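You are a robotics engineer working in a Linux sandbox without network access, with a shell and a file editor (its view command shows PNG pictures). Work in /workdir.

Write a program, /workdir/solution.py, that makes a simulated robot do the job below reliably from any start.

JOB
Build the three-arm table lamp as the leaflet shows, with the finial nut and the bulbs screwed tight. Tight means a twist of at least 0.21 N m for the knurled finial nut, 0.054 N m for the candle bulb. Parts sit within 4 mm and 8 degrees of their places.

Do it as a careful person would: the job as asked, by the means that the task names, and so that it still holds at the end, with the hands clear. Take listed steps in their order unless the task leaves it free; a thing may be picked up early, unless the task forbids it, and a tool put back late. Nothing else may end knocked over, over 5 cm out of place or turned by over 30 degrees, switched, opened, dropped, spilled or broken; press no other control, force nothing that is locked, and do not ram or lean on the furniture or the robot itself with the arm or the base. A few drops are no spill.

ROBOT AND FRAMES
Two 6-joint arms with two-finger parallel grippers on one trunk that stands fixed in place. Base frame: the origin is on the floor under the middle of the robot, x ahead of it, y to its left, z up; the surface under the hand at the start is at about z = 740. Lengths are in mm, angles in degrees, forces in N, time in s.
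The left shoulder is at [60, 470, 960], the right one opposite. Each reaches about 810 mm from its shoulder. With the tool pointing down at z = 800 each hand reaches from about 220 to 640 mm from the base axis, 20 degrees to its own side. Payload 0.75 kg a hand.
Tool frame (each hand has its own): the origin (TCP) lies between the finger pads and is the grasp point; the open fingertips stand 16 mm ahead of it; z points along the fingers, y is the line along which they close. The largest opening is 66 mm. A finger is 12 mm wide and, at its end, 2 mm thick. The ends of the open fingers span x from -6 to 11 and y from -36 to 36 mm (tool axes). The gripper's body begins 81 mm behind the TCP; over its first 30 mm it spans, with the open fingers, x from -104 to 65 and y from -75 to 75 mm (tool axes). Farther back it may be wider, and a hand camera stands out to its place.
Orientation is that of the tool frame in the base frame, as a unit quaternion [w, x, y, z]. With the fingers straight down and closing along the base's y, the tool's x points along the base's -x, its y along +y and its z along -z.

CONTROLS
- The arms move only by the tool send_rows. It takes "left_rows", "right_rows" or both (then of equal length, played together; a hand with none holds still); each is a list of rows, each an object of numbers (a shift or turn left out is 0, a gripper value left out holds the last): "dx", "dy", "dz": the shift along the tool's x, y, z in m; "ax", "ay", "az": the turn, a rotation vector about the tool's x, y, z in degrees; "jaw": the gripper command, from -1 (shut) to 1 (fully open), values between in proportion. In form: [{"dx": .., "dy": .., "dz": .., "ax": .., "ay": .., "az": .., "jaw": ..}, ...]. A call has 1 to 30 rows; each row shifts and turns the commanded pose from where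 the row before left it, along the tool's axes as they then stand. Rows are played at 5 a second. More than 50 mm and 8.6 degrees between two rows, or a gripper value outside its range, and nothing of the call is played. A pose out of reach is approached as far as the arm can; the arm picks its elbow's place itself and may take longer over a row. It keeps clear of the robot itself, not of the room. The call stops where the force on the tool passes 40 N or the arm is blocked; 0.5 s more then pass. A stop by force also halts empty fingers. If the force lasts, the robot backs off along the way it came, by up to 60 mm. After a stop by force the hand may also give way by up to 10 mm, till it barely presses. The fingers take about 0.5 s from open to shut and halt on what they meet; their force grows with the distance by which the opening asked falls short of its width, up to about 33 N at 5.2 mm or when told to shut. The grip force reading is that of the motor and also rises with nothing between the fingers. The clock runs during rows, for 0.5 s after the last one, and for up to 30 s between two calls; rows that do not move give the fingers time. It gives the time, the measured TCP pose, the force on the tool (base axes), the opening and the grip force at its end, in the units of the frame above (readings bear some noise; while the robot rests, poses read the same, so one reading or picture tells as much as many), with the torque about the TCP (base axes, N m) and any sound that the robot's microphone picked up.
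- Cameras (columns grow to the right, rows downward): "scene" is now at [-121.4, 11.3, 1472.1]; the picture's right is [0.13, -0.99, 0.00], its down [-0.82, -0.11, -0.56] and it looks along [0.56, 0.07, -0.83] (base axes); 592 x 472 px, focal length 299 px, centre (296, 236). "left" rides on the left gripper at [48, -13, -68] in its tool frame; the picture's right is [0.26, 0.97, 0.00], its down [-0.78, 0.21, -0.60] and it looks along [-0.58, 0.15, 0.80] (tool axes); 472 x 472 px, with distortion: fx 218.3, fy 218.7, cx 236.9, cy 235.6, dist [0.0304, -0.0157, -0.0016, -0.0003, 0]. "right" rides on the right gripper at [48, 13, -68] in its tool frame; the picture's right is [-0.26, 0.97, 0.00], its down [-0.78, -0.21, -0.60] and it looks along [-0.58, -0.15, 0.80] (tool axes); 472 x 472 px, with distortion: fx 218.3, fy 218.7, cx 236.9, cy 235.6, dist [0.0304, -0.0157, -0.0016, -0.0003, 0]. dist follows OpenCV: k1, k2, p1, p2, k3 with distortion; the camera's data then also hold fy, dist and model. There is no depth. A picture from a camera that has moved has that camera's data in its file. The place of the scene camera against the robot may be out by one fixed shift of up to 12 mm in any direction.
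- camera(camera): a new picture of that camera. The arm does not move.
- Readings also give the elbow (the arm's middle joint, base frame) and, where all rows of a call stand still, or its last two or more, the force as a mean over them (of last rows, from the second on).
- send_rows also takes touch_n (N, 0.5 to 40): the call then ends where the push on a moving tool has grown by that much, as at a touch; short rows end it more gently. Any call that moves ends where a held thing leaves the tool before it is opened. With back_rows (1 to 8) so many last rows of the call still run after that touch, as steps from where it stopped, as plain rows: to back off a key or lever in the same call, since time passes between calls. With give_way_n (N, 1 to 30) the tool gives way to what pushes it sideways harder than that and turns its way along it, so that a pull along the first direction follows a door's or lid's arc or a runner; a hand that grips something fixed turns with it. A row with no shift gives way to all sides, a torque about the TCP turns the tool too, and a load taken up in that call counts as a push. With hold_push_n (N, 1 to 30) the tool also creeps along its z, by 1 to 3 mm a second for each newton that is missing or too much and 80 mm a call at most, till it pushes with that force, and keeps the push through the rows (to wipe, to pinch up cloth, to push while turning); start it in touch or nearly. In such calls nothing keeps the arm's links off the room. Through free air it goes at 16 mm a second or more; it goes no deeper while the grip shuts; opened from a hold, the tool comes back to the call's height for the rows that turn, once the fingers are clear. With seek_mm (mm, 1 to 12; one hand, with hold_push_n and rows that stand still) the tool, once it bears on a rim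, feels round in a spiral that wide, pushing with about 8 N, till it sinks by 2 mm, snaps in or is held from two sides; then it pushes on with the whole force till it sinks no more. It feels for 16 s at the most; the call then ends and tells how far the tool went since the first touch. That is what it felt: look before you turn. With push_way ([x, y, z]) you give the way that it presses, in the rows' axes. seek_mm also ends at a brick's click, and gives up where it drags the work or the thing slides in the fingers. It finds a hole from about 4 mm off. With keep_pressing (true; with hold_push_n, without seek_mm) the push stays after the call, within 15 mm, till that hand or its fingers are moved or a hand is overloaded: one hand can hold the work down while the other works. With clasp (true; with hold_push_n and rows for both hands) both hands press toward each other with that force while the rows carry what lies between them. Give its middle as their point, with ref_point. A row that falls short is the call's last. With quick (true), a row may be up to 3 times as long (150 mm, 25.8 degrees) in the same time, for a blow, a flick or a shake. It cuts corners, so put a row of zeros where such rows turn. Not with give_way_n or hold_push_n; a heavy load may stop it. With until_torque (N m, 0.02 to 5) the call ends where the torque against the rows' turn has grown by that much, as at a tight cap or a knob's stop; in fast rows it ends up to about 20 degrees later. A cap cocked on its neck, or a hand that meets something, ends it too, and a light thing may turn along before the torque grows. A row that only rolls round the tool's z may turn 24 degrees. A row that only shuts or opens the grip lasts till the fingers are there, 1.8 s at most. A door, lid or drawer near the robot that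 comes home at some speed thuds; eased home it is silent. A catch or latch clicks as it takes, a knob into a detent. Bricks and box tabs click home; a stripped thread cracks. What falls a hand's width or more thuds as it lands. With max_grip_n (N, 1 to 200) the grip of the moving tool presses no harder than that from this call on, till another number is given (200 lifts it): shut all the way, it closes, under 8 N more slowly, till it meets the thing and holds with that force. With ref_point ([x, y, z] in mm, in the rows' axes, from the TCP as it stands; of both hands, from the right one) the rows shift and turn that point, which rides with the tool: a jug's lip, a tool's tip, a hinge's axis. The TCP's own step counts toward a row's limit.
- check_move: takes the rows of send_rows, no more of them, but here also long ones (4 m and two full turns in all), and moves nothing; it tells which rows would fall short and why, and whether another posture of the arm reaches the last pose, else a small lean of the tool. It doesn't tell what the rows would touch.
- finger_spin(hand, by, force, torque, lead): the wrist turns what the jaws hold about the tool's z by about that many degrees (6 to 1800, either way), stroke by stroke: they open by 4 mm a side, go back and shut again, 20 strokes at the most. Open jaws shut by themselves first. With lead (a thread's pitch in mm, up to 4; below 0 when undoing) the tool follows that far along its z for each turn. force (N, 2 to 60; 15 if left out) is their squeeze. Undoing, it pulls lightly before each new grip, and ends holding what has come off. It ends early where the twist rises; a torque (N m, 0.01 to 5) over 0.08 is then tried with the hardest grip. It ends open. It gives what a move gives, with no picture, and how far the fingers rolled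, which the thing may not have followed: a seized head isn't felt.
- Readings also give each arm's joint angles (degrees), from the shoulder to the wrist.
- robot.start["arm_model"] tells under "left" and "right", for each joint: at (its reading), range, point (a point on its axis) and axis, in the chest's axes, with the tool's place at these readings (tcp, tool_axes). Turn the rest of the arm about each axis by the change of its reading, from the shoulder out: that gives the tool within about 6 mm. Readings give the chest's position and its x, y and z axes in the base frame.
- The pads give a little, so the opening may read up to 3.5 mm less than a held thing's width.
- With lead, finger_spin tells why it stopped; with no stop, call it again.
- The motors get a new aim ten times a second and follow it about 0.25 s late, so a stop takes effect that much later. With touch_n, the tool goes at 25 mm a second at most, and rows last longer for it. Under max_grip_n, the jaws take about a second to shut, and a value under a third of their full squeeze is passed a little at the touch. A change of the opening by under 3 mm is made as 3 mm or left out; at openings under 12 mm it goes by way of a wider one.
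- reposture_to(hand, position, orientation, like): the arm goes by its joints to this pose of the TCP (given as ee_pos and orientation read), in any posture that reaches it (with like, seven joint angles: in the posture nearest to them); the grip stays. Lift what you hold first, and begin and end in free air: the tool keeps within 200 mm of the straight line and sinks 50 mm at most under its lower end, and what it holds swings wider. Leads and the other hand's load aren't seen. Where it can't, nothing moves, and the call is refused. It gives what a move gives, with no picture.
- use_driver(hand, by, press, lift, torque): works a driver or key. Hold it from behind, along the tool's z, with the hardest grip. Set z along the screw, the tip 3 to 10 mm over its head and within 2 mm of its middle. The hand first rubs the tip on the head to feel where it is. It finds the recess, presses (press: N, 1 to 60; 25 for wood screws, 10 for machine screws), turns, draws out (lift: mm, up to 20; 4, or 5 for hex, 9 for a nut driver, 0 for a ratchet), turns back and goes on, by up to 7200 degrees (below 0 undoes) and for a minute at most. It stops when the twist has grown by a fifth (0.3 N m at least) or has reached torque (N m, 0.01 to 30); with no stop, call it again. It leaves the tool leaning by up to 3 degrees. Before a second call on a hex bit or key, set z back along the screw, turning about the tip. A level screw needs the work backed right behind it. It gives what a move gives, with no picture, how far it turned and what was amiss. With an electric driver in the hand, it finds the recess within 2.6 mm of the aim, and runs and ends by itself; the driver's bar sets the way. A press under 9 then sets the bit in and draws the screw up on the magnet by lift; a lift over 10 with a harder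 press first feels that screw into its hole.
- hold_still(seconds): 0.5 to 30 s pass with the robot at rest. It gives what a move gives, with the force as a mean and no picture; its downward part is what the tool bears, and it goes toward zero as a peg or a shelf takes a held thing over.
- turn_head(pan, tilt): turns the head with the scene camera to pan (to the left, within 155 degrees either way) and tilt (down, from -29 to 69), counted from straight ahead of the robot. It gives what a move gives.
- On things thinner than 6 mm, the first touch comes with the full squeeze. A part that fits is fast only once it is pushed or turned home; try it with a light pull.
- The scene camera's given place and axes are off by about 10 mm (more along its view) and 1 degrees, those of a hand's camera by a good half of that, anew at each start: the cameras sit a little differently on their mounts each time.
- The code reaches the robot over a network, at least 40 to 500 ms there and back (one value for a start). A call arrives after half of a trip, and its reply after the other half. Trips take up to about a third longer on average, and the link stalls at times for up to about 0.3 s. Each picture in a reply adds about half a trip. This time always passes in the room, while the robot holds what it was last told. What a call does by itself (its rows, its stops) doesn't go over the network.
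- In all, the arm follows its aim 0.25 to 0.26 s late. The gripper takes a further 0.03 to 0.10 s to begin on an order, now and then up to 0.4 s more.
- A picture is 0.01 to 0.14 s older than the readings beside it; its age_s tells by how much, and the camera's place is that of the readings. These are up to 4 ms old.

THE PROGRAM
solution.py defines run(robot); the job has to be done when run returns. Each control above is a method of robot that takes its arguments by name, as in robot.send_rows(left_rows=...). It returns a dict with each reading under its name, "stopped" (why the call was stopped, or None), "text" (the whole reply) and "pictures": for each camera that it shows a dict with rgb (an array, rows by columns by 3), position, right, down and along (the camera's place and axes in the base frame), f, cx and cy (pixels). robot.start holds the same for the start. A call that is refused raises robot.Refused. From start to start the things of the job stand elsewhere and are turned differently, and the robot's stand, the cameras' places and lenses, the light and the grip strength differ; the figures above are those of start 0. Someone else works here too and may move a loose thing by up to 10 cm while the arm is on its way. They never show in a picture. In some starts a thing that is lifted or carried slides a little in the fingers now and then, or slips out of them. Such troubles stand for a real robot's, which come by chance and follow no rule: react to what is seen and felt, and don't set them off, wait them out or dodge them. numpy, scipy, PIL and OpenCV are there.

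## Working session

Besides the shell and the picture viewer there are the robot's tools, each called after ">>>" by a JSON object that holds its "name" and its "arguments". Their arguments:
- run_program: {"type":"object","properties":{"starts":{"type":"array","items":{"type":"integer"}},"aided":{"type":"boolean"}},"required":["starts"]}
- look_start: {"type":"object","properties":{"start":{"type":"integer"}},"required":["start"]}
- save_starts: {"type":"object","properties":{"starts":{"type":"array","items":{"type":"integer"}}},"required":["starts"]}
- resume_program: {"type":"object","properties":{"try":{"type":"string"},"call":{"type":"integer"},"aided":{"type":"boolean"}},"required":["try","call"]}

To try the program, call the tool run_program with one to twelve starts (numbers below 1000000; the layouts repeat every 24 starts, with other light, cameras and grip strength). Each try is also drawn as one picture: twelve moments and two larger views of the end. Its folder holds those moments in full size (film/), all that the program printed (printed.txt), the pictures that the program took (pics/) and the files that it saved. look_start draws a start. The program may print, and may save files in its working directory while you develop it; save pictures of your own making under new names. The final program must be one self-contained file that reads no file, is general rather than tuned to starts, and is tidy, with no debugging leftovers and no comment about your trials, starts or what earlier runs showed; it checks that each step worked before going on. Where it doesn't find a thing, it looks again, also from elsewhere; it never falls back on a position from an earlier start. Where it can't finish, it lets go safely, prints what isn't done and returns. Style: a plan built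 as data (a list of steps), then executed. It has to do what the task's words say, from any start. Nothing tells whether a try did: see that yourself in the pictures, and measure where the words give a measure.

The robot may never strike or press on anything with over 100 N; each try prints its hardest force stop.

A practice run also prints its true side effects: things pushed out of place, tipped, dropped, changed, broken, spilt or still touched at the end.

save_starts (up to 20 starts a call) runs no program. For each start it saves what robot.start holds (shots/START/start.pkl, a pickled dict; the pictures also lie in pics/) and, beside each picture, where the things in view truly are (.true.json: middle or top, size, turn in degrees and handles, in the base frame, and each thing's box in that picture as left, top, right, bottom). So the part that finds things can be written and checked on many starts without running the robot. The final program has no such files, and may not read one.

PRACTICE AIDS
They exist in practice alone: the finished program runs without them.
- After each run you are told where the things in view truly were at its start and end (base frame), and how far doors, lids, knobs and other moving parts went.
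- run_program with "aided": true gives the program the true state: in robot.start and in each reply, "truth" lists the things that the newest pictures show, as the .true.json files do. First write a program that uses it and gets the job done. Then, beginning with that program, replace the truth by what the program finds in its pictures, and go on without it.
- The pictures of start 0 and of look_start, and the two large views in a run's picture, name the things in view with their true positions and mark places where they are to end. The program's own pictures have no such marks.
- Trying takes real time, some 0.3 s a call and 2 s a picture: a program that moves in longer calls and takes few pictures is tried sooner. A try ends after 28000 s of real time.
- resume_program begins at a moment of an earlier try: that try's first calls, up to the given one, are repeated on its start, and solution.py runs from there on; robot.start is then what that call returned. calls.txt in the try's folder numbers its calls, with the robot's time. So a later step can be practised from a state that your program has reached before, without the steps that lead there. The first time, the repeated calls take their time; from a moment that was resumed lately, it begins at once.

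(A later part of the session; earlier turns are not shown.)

```bash
cd /workdir/dev; cat src/70_job*
```

```text
# ------------------------------------------------------------------ handling the parts

# Joint angles, the same for either arm: well above the table, and from which the cameras see all of it.
PARKED = np.array([0.0, -22.0, 108.0, 0.0, 94.0, 0.0])
SURVEY = np.array([[17, -5, 119, -35, 51, -132], [25, 27, 69, -32, 95, -71], [36, 8, 98, -29, 85, -69],
                   [16, 43, 36, 23, 114, -50], [-25, -4, 111, 37, 85, -4], [30, 22, 70, 18, 82, -7],
                   [59, -10, 112, -20, 86, 7], [44, 13, 84, -8, 74, 25], [26, 32, 65, 37, 98, 27],
                   [22, 21, 88, 61, 50, 77], [24, 39, 51, 41, 87, 99], [34, 10, 96, 33, 48, 138]], float)
NEARBY = leaps_along((X, (-9, 0, 9)), (Y, (-9, 0, 9)))
SEEN, WELL_SEEN = 0.2, 0.36     # shares of a part's lines that must show
PECKS, PECK_STEP = 18, 2.8


class Hunch:
    """The odds of a seat being so far from where it was seen.  A camera judges least well along its line of sight."""

    PLAY = 1.1

    def __init__(self, line_of_sight):
        self.places, along = grid_over((-6, -6), (6.1, 6.1), 0.25), unit(line_of_sight * [1, 1, 0])
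        self.odds = (5 + (self.places @ along / 1.5) ** 2 + (self.places @ np.cross(UP, along) / 0.9) ** 2) ** -3.5

    def likeliest(self):
        return self.places.reshape(-1, 3)[ndimage.gaussian_filter(self.odds, 3).argmax()]

    def rule_out(self, place):
        self.odds *= 1 - 0.9 * ramp(length(self.places - place), self.PLAY + 0.4, self.PLAY - 0.4)


class Worker:
    """Finds, takes and puts down parts, and checks each of these by sight and feel."""

    def __init__(self, robot):
        self.hands = [Hand(robot, side) for side in ("left", "right")]
        self.room = self.planner = self.foot = None
        self.attempt = None     # the tool pose at which a hand last set out to take or leave something

    # Getting about.

    def swing(self, hand, joints, opening=None):
        obstacles, load = self.room.obstacles([hand.load]), hand.load and hand.load.seat_skin
        hand.swing(plan_route(hand.arm, hand.joints, joints, lambda way: obstacles.gap(hand.arm, way, hand.opening, load)),
                   opening)

    def park(self, hand):
        if effort(hand.joints, PARKED) > 40:
            self.swing(hand, PARKED)

    def travel(self, hand, joints, opening=None):
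        """Takes a hand to a posture, with the other one out of its way."""
        if np.isnan(joints).any():
            raise Trouble(f"the {hand.side} hand can't reach there")
        self.park(self.hands[hand is self.hands[0]])
        self.swing(hand, joints, opening)

    def back_out(self, hand, speed=0.4):
        way_out, hand.way_out = hand.way_out, None
        if way_out is not None:
            hand.glide(way_out, speed)

    # Looking.

    def look_from(self, hand, postures):
        views = []
        for joints in postures:
            try:
                self.travel(hand, joints, FULL_OPENING)
            except Trouble:
                continue
            views.append(hand.look())
        return views

    def search(self, part):
        """Looks for a part that isn't where it was: first near there, then all over the table."""
        near = np.array([*part.middle[:2], MAT_TOP])
        hand = self.planner.nearest_hand(near)
        views = self.look_from(hand, self.planner.outlooks(hand, near, 5, 190))
        family = self.room.family(part)
        found = fit(family, views, shift(part.middle), [2, 2, 1.5, 1, 1, 2], self.room.besides(family))
        if found.support > WELL_SEEN:
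            part.lost = False
            return
        for patch, enough in (((near - 150, near + 150), WELL_SEEN + 0.05), (WORK_SPACE, 0)):
            if patch is WORK_SPACE:
                views += [view for hand in self.hands for view in self.look_from(hand, SURVEY)]
            found = Volume(views, self.room.mat, *patch).find([part.kind], self.room.besides(family), self.room.fixed, [RESTS])
            if found and found[0].support > enough:
                part.put(found[0].pose, None)
                part.lost = False
                if part is self.foot:
                    self.locate_lamp(nearest_views(views, part.middle, 5)[::-1], part.middle, turns=range(-60, 60, 8))
                return
        raise Trouble(f"the {part.kind} isn't to be found")

    def locate(self, part, views):
        """Measures a part that lies on the table."""
        afloat, standing = self.room.mat.afloat(part), abs(part.pose[Z, Z]) > 0.995
        if abs(afloat) < 2.5:
            part.move(shift(0, 0, -afloat))
        tilt, turn = (0.3, 3 * (part.kind in ("hub", "arm"))) if standing else (4, 5)
        spread, family = [3, 3, 0.8 if abs(afloat) < 2.5 else 3, tilt, tilt, turn], self.room.family(part)
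        found = best_fit(family, views, shift(part.middle), spread, self.room.besides(family), NEARBY, WELL_SEEN)
        if found.support < SEEN:
            part.lost = True
            raise Trouble(f"the {part.kind} isn't where it was")
        part.move(found.motion)
        part.support = found.support

    def locate_lamp(self, views, point, host=None, turns=()):
        """Measures the lamp, most exactly at this point, and then the host's play on it."""
        self.foot.move(shift(0, 0, MAT_TOP - self.foot.pose[Z, 3]))
        lamp, axes = self.room.family(self.foot), shift(point)
        turning = 1.5 if any(part.kind == "hub" for part in lamp) else 0
        leaps = [to_step(inverse(axes) @ turned_about(self.foot.middle, turn) @ axes) for turn in turns]
        found = best_fit(lamp, views, axes, [2, 2, 1, 0.3, 0.3, turning], self.room.besides(lamp),
                         leaps or NEARBY, 1 if leaps else SEEN + 0.05)
        if found.support < SEEN:
            self.foot.lost = True
            raise Trouble("the lamp isn't where it was")
        self.foot.move(axes @ from_step(found.step * [1, 1, 1, 0, 0, 1]) @ inverse(axes))
        if host not in (None, self.foot):
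            family = self.room.family(host)
            spread = [0.4, 0.4, 0.4, 0.8, 0.8, 2] if host.kind == "hub" else [0.3, 0.3, 0.4, 0, 0.4, 1.5]
            host.move(fit(family, views, host.pose, spread, self.room.besides(family), (3, 1.5, 1.2)).motion)

    def examine(self, hand, just_taken=False):
        """Measures how the held part sits in the fingers, and whether it has slid since.  Returns the picture."""
        part, view = hand.load, hand.look()
        if hand.opening < GRIPS[part.kind].width * 0.6:
            raise Trouble(f"the {part.kind} has left the fingers")
        axes, others = hand.pose @ shift(FINGERTIP - UP * GRIPS[part.kind].depth), self.room.besides([part])
        shows = np.array([1, 1, 1] + [part.kind != "bead"] * 3)     # a ball's tilt doesn't show
        leaps = leaps_along((X, (-5, 0, 5)), (Z, (-5, 0, 5)), (4, (-14, 0, 14) if shows[4] else (0,)))
        found = best_fit([part], [view], axes, shows * [2.5, 0.5, 2.5, 1, 5, 1], others, leaps, 0.65 * part.support)
        sideways = np.cross(axes[:3, :3] @ found.step[:3], unit(axes[:3, 3] - view.eye))
        slid = length(sideways) > (1.5 if just_taken else 0.8) or length(found.step[3:]) > 3
        if just_taken and not slid:
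            found = fit([part], [view], axes, shows * [0.6, 0.5, 0.6, 0.7, 1.5, 0.7], others, (6, 3, 1.2))
        if (slid or just_taken) and found.support > 0.6 * part.support:
            part.move(found.motion)
            part.support = found.support
        return view

    # Taking and putting down.

    def close_on(self, part, transfer):
        """Comes up to a part, measuring it on the way, and grips it."""
        hand, grip, views = transfer.hand, GRIPS[part.kind], []
        self.attempt = part.pose @ transfer.grasp
        self.travel(hand, hand.arm.joints_for(backed(self.attempt, 65)), transfer.openings[0])
        hand.way_out = hand.pose
        for distance in (30, 10, 0):
            views.append(hand.look())
            if part in self.room.family(self.foot):
                self.locate_lamp(views[-2:], carried(part.pose, UP * grip.height), part)
            else:
                self.locate(part, views)
            hand.glide(backed(part.pose @ transfer.grasp, distance), free=distance > 0)
        hand.shut(grip.force)
        if not -5 < hand.opening - grip.width < 3.5:
            hand.open(transfer.openings[0])
            raise Trouble(f"the fingers didn't close on the {part.kind}")

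    def take(self, part, transfer):
        hand = transfer.hand
        self.close_on(part, transfer)
        part.put(part.pose, hand)
        hand.load, hand.way_out = part, raised(hand.pose, 45)
        self.back_out(hand, 0.15)
        self.examine(hand, just_taken=True)

    def let_go(self, hand, opening):
        hand.glide(hand.pose, free=False)
        hand.open(opening)
        hand.load, hand.way_out = None, backed(hand.pose, 50)
        self.back_out(hand)

    def set_down(self, hand, goal, opening):
        """Puts the held part on the mat."""
        part = hand.load
        self.travel(hand, hand.arm.joints_for(goal.tool(part, 32)))
        self.examine(hand)
        hand.way_out = hand.pose
        hand.glide(goal.tool(part, 10))
        hand.glide(goal.tool(part, -3), 0.12, free=False)
        self.examine(hand)
        if goal.offset(part)[Z] > 4.5:
            raise Trouble(f"the {part.kind} doesn't come down to the mat")
        part.put(shift(goal.offset(part) * [1, 1, 0]) @ goal.pose, None)
        self.let_go(hand, opening)
        self.locate(part, [hand.look()])

    def put_on(self, hand, goal, opening):
        """Lowers the held part onto its seat on the lamp, feeling for it round where it is seen."""
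        part, views = hand.load, []

        def measure():
            views.append(self.examine(hand))
            self.locate_lamp(views[:1] + views[1:][-1:], carried(goal.pose, UP * goal.entry), goal.host)

        self.travel(hand, hand.arm.joints_for(self.planner.viewpoint(hand, goal, goal.tool(part, goal.entry + 32))))
        measure()
        hand.glide(goal.tool(part, goal.entry + 28))
        hunch = Hunch(part.middle - hand.camera[:3, 3])
        for count in range(PECKS):
            hand.way_out, aim = goal.tool(part, goal.entry + 24), hunch.likeliest()
            for above in (13, 5):
                hand.glide(goal.tool(part, goal.entry + above, aim))
                if count % 3 == 0:
                    measure()
            entered = self.peck(hand, goal, aim)
            landing = goal.offset(part) * [1, 1, 0]
            if self.catch_thread(hand, goal) if goal.turn else entered and self.push_home(hand, goal, landing):
                break
            hunch.rule_out(landing)
        else:
            raise Trouble(f"the {part.kind} won't go on")
        part.put(goal.pose, goal.host)
        self.let_go(hand, opening)
        self.confirm(part, hand.look())

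    def peck(self, hand, goal, aim):
        """Lowers the held part by small steps till it is held up.  Returns whether it has gone past the entry."""
        part, lags = hand.load, []
        for target in np.arange(goal.offset(part)[Z] - PECK_STEP, goal.entry - 20, -PECK_STEP):
            hand.glide(goal.tool(part, target, aim), 0.12, free=False)
            height = goal.offset(part)[Z]
            lags.append(height - target)
            if height < goal.entry - 4.5 or lags[-1] - min(lags) > GRIPS[part.kind].give:
                break
        return height < max(goal.entry - 4.5, goal.entry / 2 + 0.5)

    def push_home(self, hand, goal, landing):
        """Slides a part that has entered down to its seat, or else off again.  Returns whether it is home."""
        part = hand.load
        for target in [*np.arange(goal.entry - 22, 8, -45), -3.5]:
            hand.glide(goal.tool(part, target, landing), 0.15, free=False)
            self.examine(hand)
            if goal.offset(part)[Z] > (target + 8 if target > 0 else min(4, goal.entry / 2 + 0.5)):
                hand.glide(goal.tool(part, goal.entry + 13, landing), 0.2, free=False)
                return False
        return True

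    def catch_thread(self, hand, goal):
        """Turns the held part on, and tries it with a light pull.  Turns it back if it has come along."""
        centre = hand.load.pose[:3, 3]
        hand.twirl(centre, goal.turn, -2.5, 0.4)
        rest = hand.pose
        hand.glide(raised(rest, 9), 0.12, free=False)
        if (hand.pose - rest)[Z, 3] < 4.5:
            return True
        hand.glide(raised(rest, 14), 0.2)
        hand.twirl(centre, -goal.turn, free=True)
        return False

    def confirm(self, part, view):
        """Checks that a part which has been let go sits on its seat."""
        self.locate_lamp([view], part.middle, part.host)
        turning = 2 * (part.kind in ("hub", "arm"))
        found = fit([part], [view], part.pose, [1.5, 1.5, 2, 2, 2, turning], self.room.besides([part]))
        if found.support < SEEN:
            part.lost = True
            raise Trouble(f"the {part.kind} isn't seen on its seat")
        part.move(turned_about(part.pose[:3, 3], found.step[5]))

    def bring(self, part, goal):
        """Takes a part to its goal, by way of the mat if no one grasp serves at both ends."""
        for _ in range(3):
            if part.host not in self.hands:
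                self.take(part, self.planner.next_leg(part, goal)[0])
            transfer, leg = self.planner.next_leg(part, goal)
            turned = replace(leg, seat=leg.seat @ spin(Z, transfer.spin))
            self.attempt = turned.pose @ transfer.grasp
            (self.put_on if leg.host else self.set_down)(transfer.hand, turned, transfer.openings[1])
            if leg is goal:
                return
        raise Trouble(f"the {part.kind} doesn't get to its place")

    def shove(self, handles, moved, motions, speed):
        """Grips the lamp by one of the handles, and takes a part of it through a row of motions."""
        handle, transfer = self.planner.handle(handles, moved, motions)
        hand = transfer.hand
        self.close_on(handle, transfer)
        try:
            hand.trace(motions[1:] @ hand.pose, speed, free=False)
            moved.move(motions[-1])
        finally:
            self.let_go(hand, transfer.openings[1])
        self.locate_lamp([hand.look()], handle.middle, moved)

    def shun_attempt(self):
        if self.attempt is not None:
            self.planner.shunned.append(self.attempt)
        self.attempt = None

    def regroup(self):
        """After trouble: backs out of tight places, and notes what has left the fingers."""
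        for hand in self.hands:
            if hand.load and hand.opening < GRIPS[hand.load.kind].width * 0.6:
                hand.load.put(hand.load.pose, None)
                hand.load.lost, hand.load = True, None
            self.back_out(hand, 0.25)
        for part in self.room.parts:
            if part.lost:
                self.search(part)


# ------------------------------------------------------------------ the job

@dataclass
class Thread:
    pitch: float
    home: float             # the part's height on its host when it is tight
    tips: float             # how high on the part the fingertips hold it
    force: float
    twist: float            # what it is tightened to, in N m
    stiffness: float        # how fast the twist grows at most, in N m per degree


THREADS = dict(nut=Thread(1.25, 150, 3, 200, 0.28, 0.0045), bulb=Thread(2.8, 30.6, 31, 14, 0.1, 0.0014))
STROKE = 280.0


class Job(Worker):
    """The steps of the plan.  Each can be begun anew after trouble, and does only what is left of it."""

    site = None

    def survey(self):
        """Looks all over the table with both hands, calibrates the arms from these pictures and finds the parts."""
        views = []
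        for joints, hand in itertools.product(SURVEY, self.hands):
            hand.swing([joints], FULL_OPENING)
            views.append(hand.look())
        arms = [hand.arm for hand in self.hands]
        spots = calibrate(arms, views)
        for arm in arms:
            balance_colours(arm, views)
        mat, leaflet = Mat(views), leaflet_points(views, spots)
        volume = Volume(views, mat, *WORK_SPACE)
        parts = volume.find(list(Counter(COUNTS).elements()), [], leaflet, FINDING)
        standing = [part for part in parts if part.kind not in ("arm", "shade") and part.pose[Z, Z] > 0.99]
        bottoms = np.array([part.pose[:3, 3] for part in standing])
        level = levelling(bottoms, mat.floor(bottoms), (4, 2, 1))
        for arm in arms:
            arm.level = level @ arm.level
        for part in parts:
            part.move(level)
        missing = Counter(COUNTS) - Counter(part.kind for part in parts)
        if missing["foot"]:
            raise Trouble("the foot isn't to be found")
        racks = [carried(shift(*part.pose[:2, 3], MAT_TOP) @ spin(Z, bearing(part.pose[:3, X])), SHAPES["rack"].skin)
                 for part in parts if part.kind == "arm"]
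        fixed = np.vstack([leaflet, volume.cloths(parts), *racks])
        parts += [Part(kind, shift(bottoms.mean(0)), lost=True) for kind in missing.elements()]
        self.room = Room(mat, parts, fixed)
        self.planner = Planner(self.room, self.hands)
        self.foot = self.planner.foot

    def mount(self, kind, count=1):
        """Sees to it that so many parts of this kind sit on the lamp."""
        if len(self.planner.mounted(kind)) < count:
            if kind == "arm" and count > 1 and not any(hand.load for hand in self.hands):
                self.turn_hub(self.planner.turn_for_arm())
            self.bring(*self.planner.choose(kind)[1:])

    def set_aside(self, needs_moving):
        for part in [hand.load for hand in self.hands if hand.load] + self.planner.loose():
            if part.host or needs_moving(part):
                self.bring(part, self.planner.place_aside(part, self.site))

    def draw_foot(self):
        """Clears a lane, and slides the foot by its stem to where the hands reach over the whole lamp."""
        if self.site is None:
            self.site = self.planner.site()
        self.set_aside(lambda part: part.kind != "arm" and self.planner.blocks(part, self.site, FOOT_RADIUS + 25))
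        for _ in range(3):
            way = (self.site - self.foot.pose[:3, 3]) * [1, 1, 0]
            if length(way) > 7:
                self.shove(self.planner.mounted("stem"), self.foot, shift(np.linspace(0, way, 29)), 0.2)
        self.site = self.foot.pose[:3, 3]

    def make_room(self):
        """Sets aside what would be hard to take once the lamp has its arms."""
        self.set_aside(lambda part: self.planner.in_the_way(part, self.site))

    def turn_hub(self, turn):
        if abs(turn) > 5:
            motions = turned_about(self.foot.pose[:3, 3], np.linspace(0, turn, 29))
            self.shove(self.planner.mounted("arm"), self.planner.mounted("hub")[0], motions, 0.4)

    def face_arms(self):
        self.turn_hub(self.planner.turn_to_face(self.planner.mounted("hub")[0]))

    def tighten(self, kind):
        """Screws home the part of this kind that was put on last, stroke by stroke."""
        for part in self.room.family(self.foot):
            if part.kind == kind and not part.tight:
                self.screw(part, THREADS[kind])

    def screw(self, part, thread):
        hand, opening = self.planner.nearest_hand(part.middle), GRIPS[part.kind].width + 12
        grasps = spin(Z, np.arange(0, 360, 5)) @ shift(0, 0, thread.tips) @ spin(X, 180) @ shift(-FINGERTIP)
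        rolls = hand.arm.joints_for(shift(part.pose[:3, 3]) @ grasps)[:, 5] * hand.arm.signs[5]
        if np.isnan(rolls).all():
            raise Trouble(f"the {part.kind} is out of reach from above")
        grasp, twists = grasps[np.nanargmin(np.abs(rolls + STROKE / 2))], []
        self.travel(hand, hand.arm.joints_for(withdrawn(shift(part.pose[:3, 3]) @ grasp, hand)), FULL_OPENING)
        for _ in range(int((part.seat[Z, 3] - thread.home) / thread.pitch * 360 / STROKE) + 5):
            self.follow_thread(part, thread, hand.look())
            hand.glide(shift(part.pose[:3, 3]) @ grasp)
            hand.shut(thread.force)
            try:
                turned = self.stroke(hand, part, thread, twists)
            finally:
                hand.open(opening)
                hand.way_out = withdrawn(hand.pose, hand)
            if part.tight:
                hand.open(FULL_OPENING)
                self.back_out(hand)
                self.locate_lamp([hand.look()], part.middle, turns=range(-30, 11, 8))
                return
            hand.twirl(part.pose[:3, 3], turned, free=True)
            hand.way_out = withdrawn(hand.pose, hand)
        raise Trouble(f"the {part.kind} doesn't get tight")

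    def follow_thread(self, part, thread, view):
        """Measures how far down its thread the part has come."""
        self.locate_lamp([view], part.middle, part.host)
        found = fit([part], [view], part.pose, [0.3, 0.3, 0.7, 0, 0, 0], self.room.besides([part]), (4, 2, 1.2))
        part.seat = raised(part.seat, max(found.step[Z], thread.home - part.seat[Z, 3]))

    def stroke(self, hand, part, thread, twists):
        """Turns the gripped part clockwise, by less the more it resists.  Returns how far it has turned it."""
        turned, twist = 0.0, 0.0
        centre = carried(hand.pose, (inverse(hand.pose) @ part.pose)[:3, 3] * [1, 0, 1])
        while turned < STROKE - 8 and not part.tight:
            turn = min(np.clip((thread.twist - twist) / thread.stiffness, 10, 70), STROKE - turned)
            sinking = min(thread.pitch * turn / 360, part.seat[Z, 3] - thread.home)
            hand.twirl(centre, -turn, -sinking)
            part.seat, turned = raised(part.seat, -sinking), turned + turn
            twists.append(-hand.twist)
            twist = twists[-1] - min(np.median(twists), 0.05)
            part.tight = twist > thread.twist - 0.01 and part.seat[Z, 3] < thread.home + 3
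        return turned

    def finish(self):
        for hand in self.hands:
            self.park(hand)

    def give_up(self):
        """Puts down what the hands hold, and takes them clear."""
        for hand in self.hands:
            if hand.load:
                self.bring(hand.load, self.planner.place_aside(hand.load, self.foot.pose[:3, 3]))
        self.finish()


PLAN = [("survey",), ("mount", "stem"), ("mount", "bead"), ("draw_foot",), ("make_room",), ("mount", "hub"),
        *[("mount", "arm", count) for count in (1, 2, 3)], ("face_arms",), ("mount", "cover"), ("mount", "nut"), ("tighten", "nut"),
        *[("mount", kind, count) for kind in ("pan", "sleeve") for count in (1, 2, 3)],
        *[step for count in (1, 2, 3) for step in (("mount", "bulb", count), ("tighten", "bulb"))],
        *[("mount", "shade", count) for count in (1, 2, 3)], ("finish",)]
ATTEMPTS = 6


def carry_out(job, step):
    """Tries a step till it has worked."""
    for _ in range(ATTEMPTS):
        try:
            if job.room:
                job.regroup()
            getattr(job, step[0])(*step[1:])
            job.attempt = None
            return True
        except Trouble as trouble:
            print("At", *step, "-", trouble)
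            job.shun_attempt()
    return False


def run(robot):
    job = Job(robot)
    for number, step in enumerate(PLAN):
        if not carry_out(job, step):
            print("Not done:", "; ".join(" ".join(map(str, left)) for left in PLAN[number:]))
            if job.room:
                carry_out(job, ("give_up",))
            return
    print("The lamp is built.")
```

```bash
cd /workdir/dev; cat wrap.py build.py ed.py lg.sh; cat t7.py; cat dry.py; cat lib.py v.py
```

```text
# ================================================================== development wrapper
import pickle, time, traceback, os
from PIL import Image
np.set_printoptions(suppress=True, linewidth=200, precision=1, floatmode="fixed")
TRUE_NAMES={'lamp foot':'foot','brass stem':'stem','china bead':'bead','lamp hub':'hub','hub cover':'cover','lamp arm':'arm','drip pan':'pan','candle sleeve':'sleeve','tulip shade':'shade'}
class Dev: job=None; n=0; last=None; truth=[]; out=None; crops=[]; records=[]; depth=0; number=0
def say(*a): print(f"{Dev.n:4d} {Dev.last['clock']:6.0f}",*a,file=Dev.out,flush=True)
def things_of(t):
    if isinstance(t,dict): return t['things'] if 'things' in t else [x for v in t.values() for x in things_of(v)]
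    return [x for v in t for x in ([v] if 'name' in v else things_of(v))]
class Spy:
    def __init__(s,robot): s.r=robot; s.start=robot.start; s.Refused=robot.Refused; Dev.last=robot.start if 'clock' in robot.start else dict(clock=0)
    def __getattr__(s,name):
        def call(**kw):
            r=getattr(s.r,name)(**kw); Dev.n+=1
            if 'left_ee_pos' in r: Dev.last=r
            if r.get('truth') and name=='camera': Dev.truth=things_of(r['truth'])
            if r.get('stopped'): say('STOPPED',r['stopped'])
            for k in r:
                if 'sound' in k or 'out of reach' in k: say('NOTE',k,r[k])
            return r
        return call
def crop(v,parts,text,size=200,others=()):
    px=v.pixels(np.vstack([p.skin for p in parts])); px=px[(px>-500).all(1)]; px=np.clip(px,-20,492) if len(px) else np.zeros((1,2)); c=(px.min(0)+px.max(0))/2; r=max((px.max(0)-px.min(0)).max()/2*1.2,25); s=size/(2*r); o=c-r
    im=cv2.warpAffine(np.clip((v.rgb/255)**.75*255,0,255).astype(np.uint8),np.array([[s,0,(.5-o[0])*s-.5],[0,s,(.5-o[1])*s-.5]]),(size,size),flags=cv2.INTER_LINEAR)
    L=sight(v,[(p.shape,p.pose) for p in parts],[(p.shape,p.pose) for p in others])
    for p in v.pixels(L.points):
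        q=np.round((p-o+.5)*s-.5).astype(int)
        if (q>=0).all() and (q<size).all(): im[q[1],q[0]]=(255,0,0)
    cv2.putText(im,text,(2,12),0,.4,(0,0,0),3); cv2.putText(im,text,(2,12),0,.4,(255,255,255),1); return im
def flush_crops(name):
    if Dev.crops:
        ims=Dev.crops+[0*Dev.crops[0]]*(-len(Dev.crops)%8); Image.fromarray(np.vstack([np.hstack(ims[i:i+8]) for i in range(0,len(ims),8)])).save(f'crops_{name}.jpg',quality=88)
    pickle.dump(Dev.records,open(f'fits_{name}.pkl','wb')); Dev.crops=[]; Dev.records=[]
def true_of(part):
    T=[t for t in Dev.truth if TRUE_NAMES.get(t['name'])==part.kind]
    if not T: return ''
    c=lambda t:np.array(t['centre'],float); t=min(T,key=lambda t:length(c(t)-part.middle)); F=[t for t in Dev.truth if t['name']=='lamp foot']
    d=part.middle-c(t)
    return f"true {c(t)} tilt {t['tilt']}"+(f" relerr {d-(Dev.job.foot.middle-c(F[0]))}" if F and part.kind!='foot' else f" err {d}")
def logged(name):
    inner=globals()[name]
    def outer(parts,views,axes,spread,others=(),*a,**k):
        Dev.depth+=1; t=time.process_time()
        try: f=inner(parts,views,axes,spread,others,*a,**k)
        finally: Dev.depth-=1
        import sys; who=sys._getframe(1).f_code.co_name
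        if Dev.depth==0 and who!='settle':
            moved=[Part(p.kind,f.motion@p.pose) for p in parts]
            say('  ',who,parts[0].kind,f.step,f'sup {f.support:.2f}',true_of(moved[0]),f'{time.process_time()-t:.1f}s')
            Dev.records.append(dict(who=who,parts=[(p.kind,p.pose) for p in parts],others=[(p.kind,p.pose) for p in others],axes=axes,spread=spread,step=f.step,support=f.support,truth=Dev.truth,
                views=[(v.number,v.arm.side,v.joints,v.opening,v.focal,v.centre,v.distortion) for v in views]))
            Dev.crops.append(crop(views[-1],moved,f'{views[-1].number} {who[:9]} {parts[0].kind} {f.support:.2f}',others=others))
        return f
    globals()[name]=outer
logged('fit'); logged('best_fit')
def patch(cls,name,before=None,after=None):
    inner=getattr(cls,name)
    def outer(*a,**k):
        if before: before(*a,**k)
        r=inner(*a,**k)
        if after: after(r,*a,**k)
        return r
    setattr(cls,name,outer)
def keep(v,h):
    v.number=Dev.n; os.makedirs('views',exist_ok=True); pickle.dump((cv2.imencode('.png',v.rgb,[cv2.IMWRITE_PNG_COMPRESSION,1])[1],(v.number,v.arm.side,v.joints,v.opening,v.focal,v.centre,v.distortion),Dev.truth),open(f'views/{Dev.n}.pkl','wb'))
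patch(Hand,'look',after=keep)
def feel(h): return f"F {np.array(Dev.last[h.side+'_wrist_force'])} w {h.opening}"
patch(Hand,'glide',after=lambda r,h,T,speed=.4,free=True:say('   glide',h.side,h.pose[:3,3],'miss',h.pose[:3,3]-T[:3,3],f'{length(to_step(inverse(T)@h.pose)[3:]):.1f}',feel(h)))
patch(Hand,'swing',after=lambda r,h,c,o=None:say('   swing',h.side,len(c),h.pose[:3,3],h.joints.round().astype(int),'miss',h.pose[:3,3]-h.arm.tool(c[-1])[:3,3]))
patch(Hand,'twirl',after=lambda r,h,c,d,*a,**k:say('   twirl',h.side,round(d),f'q6 {h.joints[5]:.0f} z {h.pose[2,3]:.1f} twist {-h.twist:.2f}',feel(h)))
patch(Hand,'shut',after=lambda r,h,f:say('   shut',h.side,feel(h),Dev.last[h.side+'_gripper_force']))
patch(Planner,'next_leg',after=lambda r,s,part,goal:say(' plan',part.kind,'held' if part.host in s.hands else 'loose',part.middle,'->',r[1].pose[:3,3],r[0].hand.side,f'lean {angle_between((r[1].pose@r[0].grasp)[:3,2],-UP):.0f} camera {"up" if (r[1].pose@r[0].grasp)[2,0]>0 else "down"} cost {r[0].cost:.0f}',np.array(r[0].openings,float)))
patch(Worker,'peck',after=lambda r,s,h,g,aim:say('  PECK',h.load.kind,np.array(aim)[:2],g.offset(h.load)-UP*g.entry,r))
patch(Worker,'search',before=lambda s,p:say(' SEARCH',p.kind,p.middle),after=lambda r,s,p:say(' FOUND',p.kind,p.middle,p.pose[:3,2],true_of(p)))
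Dev.troubles=0
def _t(s,*a): say('TROUBLE',*a)
patch(Trouble,'__init__',before=_t)
def _g(job):
    Dev.troubles+=1
    if Dev.troubles>=MAX_TROUBLES: raise Done
patch(Worker,'shun_attempt',after=lambda r,job:_g(job))
MAX_TROUBLES=3
Dev.moves=[]
def _b(h,path,speed=1.0,free=True,opening=None): h._was=dict(side=h.side,m0=h.motors.copy(),aim0=h.aim.copy(),way0=h.way.copy(),lag0=h.lag.copy(),trim=h.trim.copy(),target=np.array(path)[-1],speed=speed,free=free,load=h.load and h.load.kind)
def _a(r,h,*a,**k): Dev.moves.append(dict(h.__dict__.pop('_was'),m1=h.motors.copy(),aim1=h.aim.copy(),way1=h.way.copy(),n=Dev.n,F=Dev.last[h.side+'_wrist_force']))
patch(Hand,'follow',before=_b,after=_a)
def dump(job):
    P=job.room.parts; host=lambda p:None if p.host is None else p.host.side if p.host in job.hands else P.index(p.host)
    return dict(parts=[(p.kind,p.seat,host(p),p.support,p.lost,p.tight) for p in P],fixed=job.room.fixed,mat=job.room.mat.__dict__,site=job.site,shunned=job.planner.shunned,n=Dev.n,
        hands=[({k:v for k,v in h.__dict__.items() if k not in('robot','arm','load','view')},h.arm.__dict__) for h in job.hands])
def restore(job,S):
    P=[Part(k,seat,None,sup,lost,tight) for k,seat,_,sup,lost,tight in S['parts']]
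    for p,e in zip(P,S['parts']):
        p.host=None if e[2] is None else job.hands[e[2]=='right'] if isinstance(e[2],str) else P[e[2]]
        if isinstance(e[2],str): p.host.load=p
    mat=Mat.__new__(Mat); mat.__dict__.update(S['mat']); job.room=Room(mat,P,S['fixed']); job.planner=Planner(job.room,job.hands); job.foot=job.planner.foot; job.site=S['site']; job.planner.shunned=S['shunned']; Dev.n=S['n']
    for h,(d,a) in zip(job.hands,S['hands']): h.__dict__.update(d); h.trim=d.get('trim',d.get('gear_play')); h.arm.__dict__.update(a)
real_carry_out,real_run=carry_out,run
class Done(BaseException): pass
def carry_out(job,step):
    Dev.job=job; k=Dev.number; Dev.number+=1
    if RESUME and k==0:
        restore(job,pickle.load(open(RESUME[0],'rb')))
    if RESUME and k<RESUME[1]: return True
    if k>=STOP: raise Done
    if job.room: pickle.dump(dump(job),open(f'state_{k}.pkl','wb'))
    say('STEP',k,*step,f'cpu {time.process_time():.0f}')
    try: return real_carry_out(job,step)
    finally:
        flush_crops(k)
        if k==0 and job.room: say('found',' '.join(f'{p.kind}:{p.support:.2f}' for p in job.room.parts))
def run(robot):
    global RESUME,STOP
    Dev.out=open('log.txt','w'); RESUME=RESUMES.get(os.getcwd().split('_')[-1]) if robot.start.get('clock',9)>1 else None
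    if RESUME: STOP=RESUME[2]
    if 'left_ee_pos' not in robot.start:
        S=pickle.load(open(RESUME[0],'rb')); robot.start.update({f'{s}_{k}':v for s in('left','right') for k,v in dict(orientation=[0,0,1,0],ee_pos=[300,0,1000],gripper_width=66,torque=[0,0,0]).items()})
    try: real_run(Spy(robot))
    except Done: pickle.dump(dump(Dev.job),open(f'state_{STOP if Dev.troubles<MAX_TROUBLES else 98}.pkl','wb')); say('STEP',STOP,'(stop)')
    except Exception: say(traceback.format_exc()); print(traceback.format_exc()[-500:])
    pickle.dump(Dev.moves,open('moves.pkl','wb')); say('END',f'cpu {time.process_time():.0f}')
"""build.py final | dev [stop] [RUN:STEP[:STOP] ...] | exp RUN STEP FILE"""
import sys,glob,pickle
code=''.join(open(f).read() for f in sorted(glob.glob('/workdir/dev/src/*.py'))); a=sys.argv[1:]
def entry(run,step,stop=99):
    f=f'/workdir/runs/{run}/state_{step}.pkl'; print('resume',run,'call',pickle.load(open(f,'rb'))['n']); return run.split('_')[1],(f,int(step),int(stop))
if a[0]=='dev':
    stop=[x for x in a[1:] if ':' not in x]
    code+=f"\nRESUMES,STOP={dict(entry(*x.split(':')) for x in a[1:] if ':' in x)},{stop[0] if stop else 99}\n"+open('/workdir/dev/wrap.py').read()
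if a[0]=='exp':
    code+=f"\nRESUMES,STOP={dict([entry(a[1],a[2])])},99\n"+open('/workdir/dev/wrap.py').read()
    code+=open(a[3]).read()+f"\nJob.experiment=experiment; PLAN[{a[2]}:]=[('experiment',)]; ATTEMPTS=1; Job.give_up=lambda s:None\n"
compile(code,'solution.py','exec'); open('/workdir/solution.py','w').write(code)
import os; os.chdir('/workdir/dev')
def sub(f,a,b,n=1):
    import glob; f=glob.glob(f'src/{f}*')[0] if not os.path.exists(f) else f
    s=open(f).read(); assert s.count(a)>=1,(f,a); assert n==0 or s.count(a)==n,(f,s.count(a),a); open(f,'w').write(s.replace(a,b))
#!/bin/bash
# lg.sh RUN from to
awk -v a=$2 -v b=$3 '$1>=a && $1<=b' /workdir/runs/$1/log.txt | sed -E 's/ +/ /g; s/\[ /[/g; s/ [0-9.]+s$//; s/locate_lamp foot/lamp/; s/ true/ T/; s/glide (l|r)[a-z]+/g\1/; s/\.0([] ])/\1/g' | cut -d' ' -f2,4- | cut -c1-170
from lib import *
def marks_of(v,part,others):
    L=sight(v,[(part.shape,part.pose)],[(p.shape,p.pose) for p in others]); px=v.pixels(L.points)
    places,worth=find_edges(L,px,2.5); w=worth*np.exp(-.5*(places/1.2)**2); k=w.argmax(1); i=np.arange(len(k)); good=w[i,k]>.3
    return (px+places[i,k][:,None]*L.normals)[good],L.normals[good]
def still(m,v):
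    px,n=m
    if len(px)<5: return -1
    places,worth=find_edges(Lines(v,px,n,np.zeros((len(px),2),int)),px,1.5)
    return np.mean((worth*(np.abs(places)<.7)).max(1)>.3)
if __name__=='__main__':
  for run in sys.argv[1:]:
    for f in sorted(glob.glob(f'/workdir/runs/{run}/fits_*.pkl'),key=lambda f:int(f.split('_')[-1][:-4])):
        k=int(f.split('_')[-1][:-4])
        if k==0: continue
        m=None; line=''; lastn=None
        for r in records(run,k):
            if r['who'] in('locate','confirm'): 
                if line: print(run[:3],run[-1],k,line)
                m=None; line=''
            if r['who']!='examine' or r['V'] is None: continue
            v=r['V'][-1]; p=r['after'][0]
            if m is None or r['n']==lastn:
                m=marks_of(v,p,r['O']); line=f"{p.kind} @{r['n']} n{len(m[0])}:"; lastn=r['n']
            else: line+=f" {still(m,v):.2f}"+('*' if length(r['step'][3:])>3 or length(r['step'][:3])>2 else '')
        if line: print(run[:3],run[-1],k,line)
import lib,sys,time
from lib import *
PIC=dict(rgb=np.zeros((472,472,3),np.uint8),f=218.3,fy=218.7,cx=236.9,cy=235.6,dist=[0.0304,-0.0157,-0.0016,-0.0003,0])
verbose='-v' in sys.argv; LOG=[]
class FakeHand(Hand):
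    def __init__(s,robot,side):
        s.side,s.arm=side,Arm(side); s.trim=np.zeros(6); s.lag=np.zeros(12); s.doubt=np.eye(12); s.motors=SURVEY[-1].copy(); s.aim=s.motors.copy(); s.way=np.zeros(6); s.sag=np.zeros(6); s.opening=66; s.load=s.view=s.way_out=None; s.twist=0; s.clock=0; s.pics=0
    def learn(s): pass
    def send(s,aims,opening=None,**k):
        s.motors=aims[-1].copy(); s.aim=s.motors.copy(); s.clock+=len(aims)*.2+.8
        if opening is not None: s.opening=opening if opening>0 else GRIPS[min(JOB.room.besides([JOB.foot]),key=lambda p:length(carried(p.pose,[0,0,GRIPS[p.kind].height])-carried(s.pose,FINGERTIP-UP*GRIPS[p.kind].depth))).kind].width
        s.twist=-.04-sum(.3 for p in JOB.room.family(JOB.foot) if p.kind in THREADS and not p.tight and p.seat[2,3]<THREADS[p.kind].home+.3)
    def look(s):
        s.pics+=1; s.clock+=.4; s.view=View(s.arm,PIC,s.joints,s.opening); return s.view
lib.Hand=FakeHand
lib.fit=lambda *a,**k:Fit(np.zeros(6),np.eye(4),.6)
lib.best_fit=lib.fit
nl=Planner.next_leg
def next_leg(s,part,goal):
    t=time.time(); tr,leg=nl(s,part,goal); held=part.host in s.hands
    if not held:
        lean=angle_between((part.pose@tr.grasp)[:3,2],-UP); LOG.append(f"{part.kind}{'' if leg.host else '>' if leg is goal else '~'}:{tr.hand.side[0]}{lean:.0f}/{tr.cost:.0f}"+(f'[{time.time()-t:.0f}s]' if time.time()-t>3 else ''))
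    if verbose: print(part.kind,'held' if held else 'loose',part.middle,'->',leg.pose[:3,3],tr.hand.side,round(tr.cost,1),tr.openings,round(time.time()-t,1))
    return tr,leg
Planner.next_leg=next_leg
Worker.catch_thread=lambda s,h,g:(h.twirl(h.load.pose[:3,3],g.turn,-1),True)[1]
Worker.peck=lambda s,h,g,a:(h.glide(g.tool(h.load,max(g.entry-5,0))),True)[1]
sv=Worker.shove
def shove(s,h,m,mo,sp): LOG.append(f'shove-{m.kind}{bearing(mo[-1][:3,0]):.0f}'); sv(s,h,m,mo,sp)
Worker.shove=shove
def layout(n):
    if os.path.exists(f'room_{n}.pkl'): return room_of(n)
ims=[]
for n in map(int,[a for a in sys.argv[2:] if a!='-v']):
    room,arms=layout(n); JOB=job=Job(None); t=time.process_time(); LOG.clear()
    for h,a in zip(job.hands,arms): h.arm.__dict__.update(a)
    job.room=room; job.planner=Planner(room,job.hands); job.foot=job.planner.foot; f0=job.foot.pose[:2,3]; im=None
    for step in PLAN[1:]:
        try: job.regroup(); getattr(job,step[0])(*step[1:])
        except Trouble as e:
            LOG.append(f'FAIL {step} {e}')
            import traceback; tb=e.__traceback__; fr={}
            while tb: fr[tb.tb_frame.f_code.co_name]=tb.tb_frame.f_locals; tb=tb.tb_next
            if verbose: exec(open('why2.py' if 'plan_route' in fr else 'why.py').read())
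            break
        if step==('face_arms',): im=topview(room,text=str(n))
    ims.append(im if im is not None else topview(room,text=f'{n} fail'))
    print(n,f0.round(),'->',job.site[:2] if job.site is not None else None,'cpu',round(time.process_time()-t),'sim',round(sum(h.clock for h in job.hands)),'pics',sum(h.pics for h in job.hands),' '.join(LOG),flush=True)
montage(ims,sys.argv[1],3)
"""dev loader: executes the source modules into this namespace"""
import glob, os, json, pickle, sys, time
for _f in sorted(glob.glob('/workdir/dev/src/*.py')):
    exec(compile(open(_f).read(), _f, 'exec'), globals())
np.set_printoptions(suppress=True, linewidth=200, precision=2)
from PIL import Image
def cam_of(P):
    T=shift(P['position']); u,_,v=np.linalg.svd(np.array([P['right'],P['down'],P['along']]).T); T[:3,:3]=u@v; return T
def load_views(run,upto=999):
    arms=[Arm('left'),Arm('right')]; V=[]; L=pickle.load(open(f'/workdir/runs/{run}/log.pkl','rb'))
    for i,e in enumerate(L[:upto]):
        if e['name']=='camera' and e['kw']['camera']!='scene':
            h=e['kw']['camera']; a=arms[h=='right']; P=e['r']['pictures'][h]
            v=View(a,P,a.backward(cam_of(P)@inverse(a.given_mount)),e['last'][h+'_gripper_width']); v.index=i; V.append(v)
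    return arms,V
def montage(ims,out,cols=4,scale=1.0):
    ims=[cv2.resize(np.ascontiguousarray(i),None,fx=scale,fy=scale,interpolation=cv2.INTER_AREA if scale<1 else cv2.INTER_CUBIC) for i in ims]
    h=max(i.shape[0] for i in ims); w=max(i.shape[1] for i in ims); W=np.zeros((h*-(-len(ims)//cols),w*cols,3),np.uint8)
    for j,i in enumerate(ims): W[j//cols*h:j//cols*h+i.shape[0],j%cols*w:j%cols*w+i.shape[1]]=i if i.ndim==3 else i[...,None]
    Image.fromarray(W).save(out if out[0]=='/' else '/workdir/dev/'+out)
S7=[0,3,5,6,9,10,13,14,19,20,21,23]
def calibrated(n):
    run=f'007_start{n}'; arms,V=load_views(run,38); E,P=pickle.load(open(f'/workdir/dev/cal_{run}.pkl','rb'))
    for a,e in zip(arms,E): a.errors=e
    for v in V: v.place()
    for a in arms: balance_colours(a,V)
    return arms,V,P
def truth_of(n): return json.load(open(glob.glob(f'/workdir/shots/{n%24}/pics/*scene*.true.json')[0]))['things']
NAMES={'lamp foot':'foot','brass stem':'stem','china bead':'bead','lamp hub':'hub','hub cover':'cover','lamp arm':'arm','drip pan':'pan','candle sleeve':'sleeve','tulip shade':'shade'}
def ortho(v,T,ur,vr,s=3,gamma=1):
    u,w=np.meshgrid(np.arange(ur[0],ur[1],1/s),np.arange(vr[1],vr[0],-1/s))
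    px=v.pixels(carried(T,np.stack([u,w,0*u],-1).reshape(-1,3))).reshape(u.shape+(2,)).astype(np.float32)
    return cv2.remap(np.clip((v.rgb/255.)**gamma*255,0,255).astype(np.uint8),px,None,cv2.INTER_CUBIC)
def draw(v,parts,im,s=1,o=(0,0),col=(255,0,0),others=()):
    L=sight(v,[(p.shape,p.pose) for p in parts],[(p.shape,p.pose) for p in others])
    for p,n in zip(v.pixels(L.points),L.normals):
        q=(p-o+.5)*s-.5; t=n[::-1]*[1,-1]*1.2
        cv2.line(im,tuple(((q-t)*16).astype(int).tolist()),tuple(((q+t)*16).astype(int).tolist()),col,1,cv2.LINE_AA,4)
    return im
def crop(v,parts,size=300,pad=1.25,others=(),gamma=.75,text=''):
    px=v.pixels(np.vstack([p.skin for p in parts])); px=px[(px>-500).all(1)]; px=np.clip(px,-20,492) if len(px) else np.zeros((1,2)); c=(px.min(0)+px.max(0))/2; r=max((px.max(0)-px.min(0)).max()/2*pad,12); s=size/(2*r); o=c-r
    im=cv2.warpAffine(np.clip((v.rgb/255)**gamma*255,0,255).astype(np.uint8),np.array([[s,0,(.5-o[0])*s-.5],[0,s,(.5-o[1])*s-.5]]),(size,size),flags=cv2.INTER_CUBIC)
    im=draw(v,parts,im,s,o,others=others); cv2.putText(im,text,(2,12),0,.42,(0,0,0),3); cv2.putText(im,text,(2,12),0,.42,(255,255,255),1); return im
def tilt_of(T): return float(angle_between(T[:3,2],UP))
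def room_of(n):
    m,leaf,cl,arms=pickle.load(open(f'/workdir/dev/room_{n}.pkl','rb')); mat=Mat.__new__(Mat); mat.__dict__.update(m)
    parts=[Part(k,p) for k,p in pickle.load(open(f'/workdir/dev/found_{n}.pkl','rb'))]
    racks=[carried(shift(*p.pose[:2,3],MAT_TOP)@spin(Z,bearing(p.pose[:3,0])),SHAPES['rack'].skin) for p in parts if p.kind=='arm']
    return Room(mat,parts,np.vstack([leaf,cl,*racks])),arms
COL=dict(foot=(200,200,200),stem=(255,160,0),bead=(0,0,255),hub=(255,255,0),arm=(200,170,0),cover=(255,100,0),nut=(255,0,0),pan=(160,120,0),sleeve=(255,255,255),bulb=(0,255,255),shade=(255,120,200))
def topview(room,s=.45,text='',extra=()):
    im=np.zeros((int(680*s),int(1250*s),3),np.uint8); px=lambda p:(np.clip(((830-p[...,0])*s).astype(int),0,im.shape[0]-1),np.clip(((650-p[...,1])*s).astype(int),0,im.shape[1]-1))
    g=grid_over(*WORK_SPACE,1.5).reshape(-1,3); im[px(g[room.mat.depth(g)>0])]=(20,60,30); im[px(room.fixed)]=(110,110,110)
    for sh in ([60,470],[60,-470]):
        for r in (500,560):
            a=np.linspace(0,6.3,500); im[px(np.c_[sh[0]+r*np.cos(a),sh[1]+r*np.sin(a)])]=(90,90,200)
    for p in sorted(room.parts,key=lambda p:p.middle[2]): im[px(p.skin)]=COL[p.kind]
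    for e in extra: im[px(e)]=(0,255,0)
    cv2.putText(im,text,(2,14),0,.5,(255,255,255),1); return im
def run_arms(run,k=None):
    f=sorted(glob.glob(f'/workdir/runs/{run}/state_*.pkl'))[0] if k is None else f'/workdir/runs/{run}/state_{k}.pkl'
    S=pickle.load(open(f,'rb')); arms={}
    for d,a in S['hands']:
        arms[a['side']]=Arm(a['side']); arms[a['side']].__dict__.update(a)
    return arms
_views={}
def view_of(run,arms,rec):
    n,side,joints,opening,focal,centre,dist=rec
    if (run,n) not in _views:
        f=glob.glob(f'/workdir/runs/{run}/views/{n}.pkl') or glob.glob(f'/workdir/runs/{run}/pics/{n:03d}_{side}.*[gG]'); assert f,(run,n)
        v=View(arms[side],dict(rgb=cv2.imdecode(pickle.load(open(f[0],'rb'))[0],1) if f[0].endswith('pkl') else np.array(Image.open(f[0]).convert('RGB')),f=focal[0],fy=focal[1],cx=centre[0]+.5,cy=centre[1]+.5,dist=dist),joints,opening); v.number=n; _views[run,n]=v
    return _views[run,n]
def records(run,k):
    arms=run_arms(run); R=pickle.load(open(f'/workdir/runs/{run}/fits_{k}.pkl','rb'))
    for r in R:
        try: r['V']=[view_of(run,arms,v) for v in r['views']]
        except AssertionError: r['V']=None
        m=r['axes']@from_step(r['step'])@inverse(r['axes']); r['n']=r['views'][-1][0]
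        r['before']=[Part(k,p) for k,p in r['parts']]; r['after']=[Part(k,m@p) for k,p in r['parts']]; r['O']=[Part(k,p) for k,p in r['others']]
    return R
def job_of(run,k):
    S=pickle.load(open(f'/workdir/runs/{run}/state_{k}.pkl','rb')); src=open('/workdir/dev/wrap.py').read(); G=dict(globals(),Dev=type('Dev',(),{}))
    exec(src[src.index('def restore'):src.index('real_carry_out,')],G)
    class R: start={f'{s}_{k}':v for s in('left','right') for k,v in dict(orientation=[0,0,1,0],ee_pos=[300,0,1000],gripper_width=66,torque=[0,0,0]).items()}
    job=Job(R); G['restore'](job,S); return job
import sys
from lib import *
run=sys.argv[1]; ims=[]
for n in sys.argv[2:]:
    d=pickle.load(open(f'/workdir/runs/{run}/views/{n}.pkl','rb')); im=cv2.imdecode(d[0],1); im=np.clip((im/255)**.8*255,0,255).astype(np.uint8)
    cv2.putText(im,n,(4,16),0,.6,(255,255,0),1); ims.append(im)
    print(n,[(t['name'],t['centre'],t['tilt']) for t in d[2] if t['name'] in ('lamp foot',)])
montage(ims,'a.png',cols=min(len(ims),3),scale=1)
```

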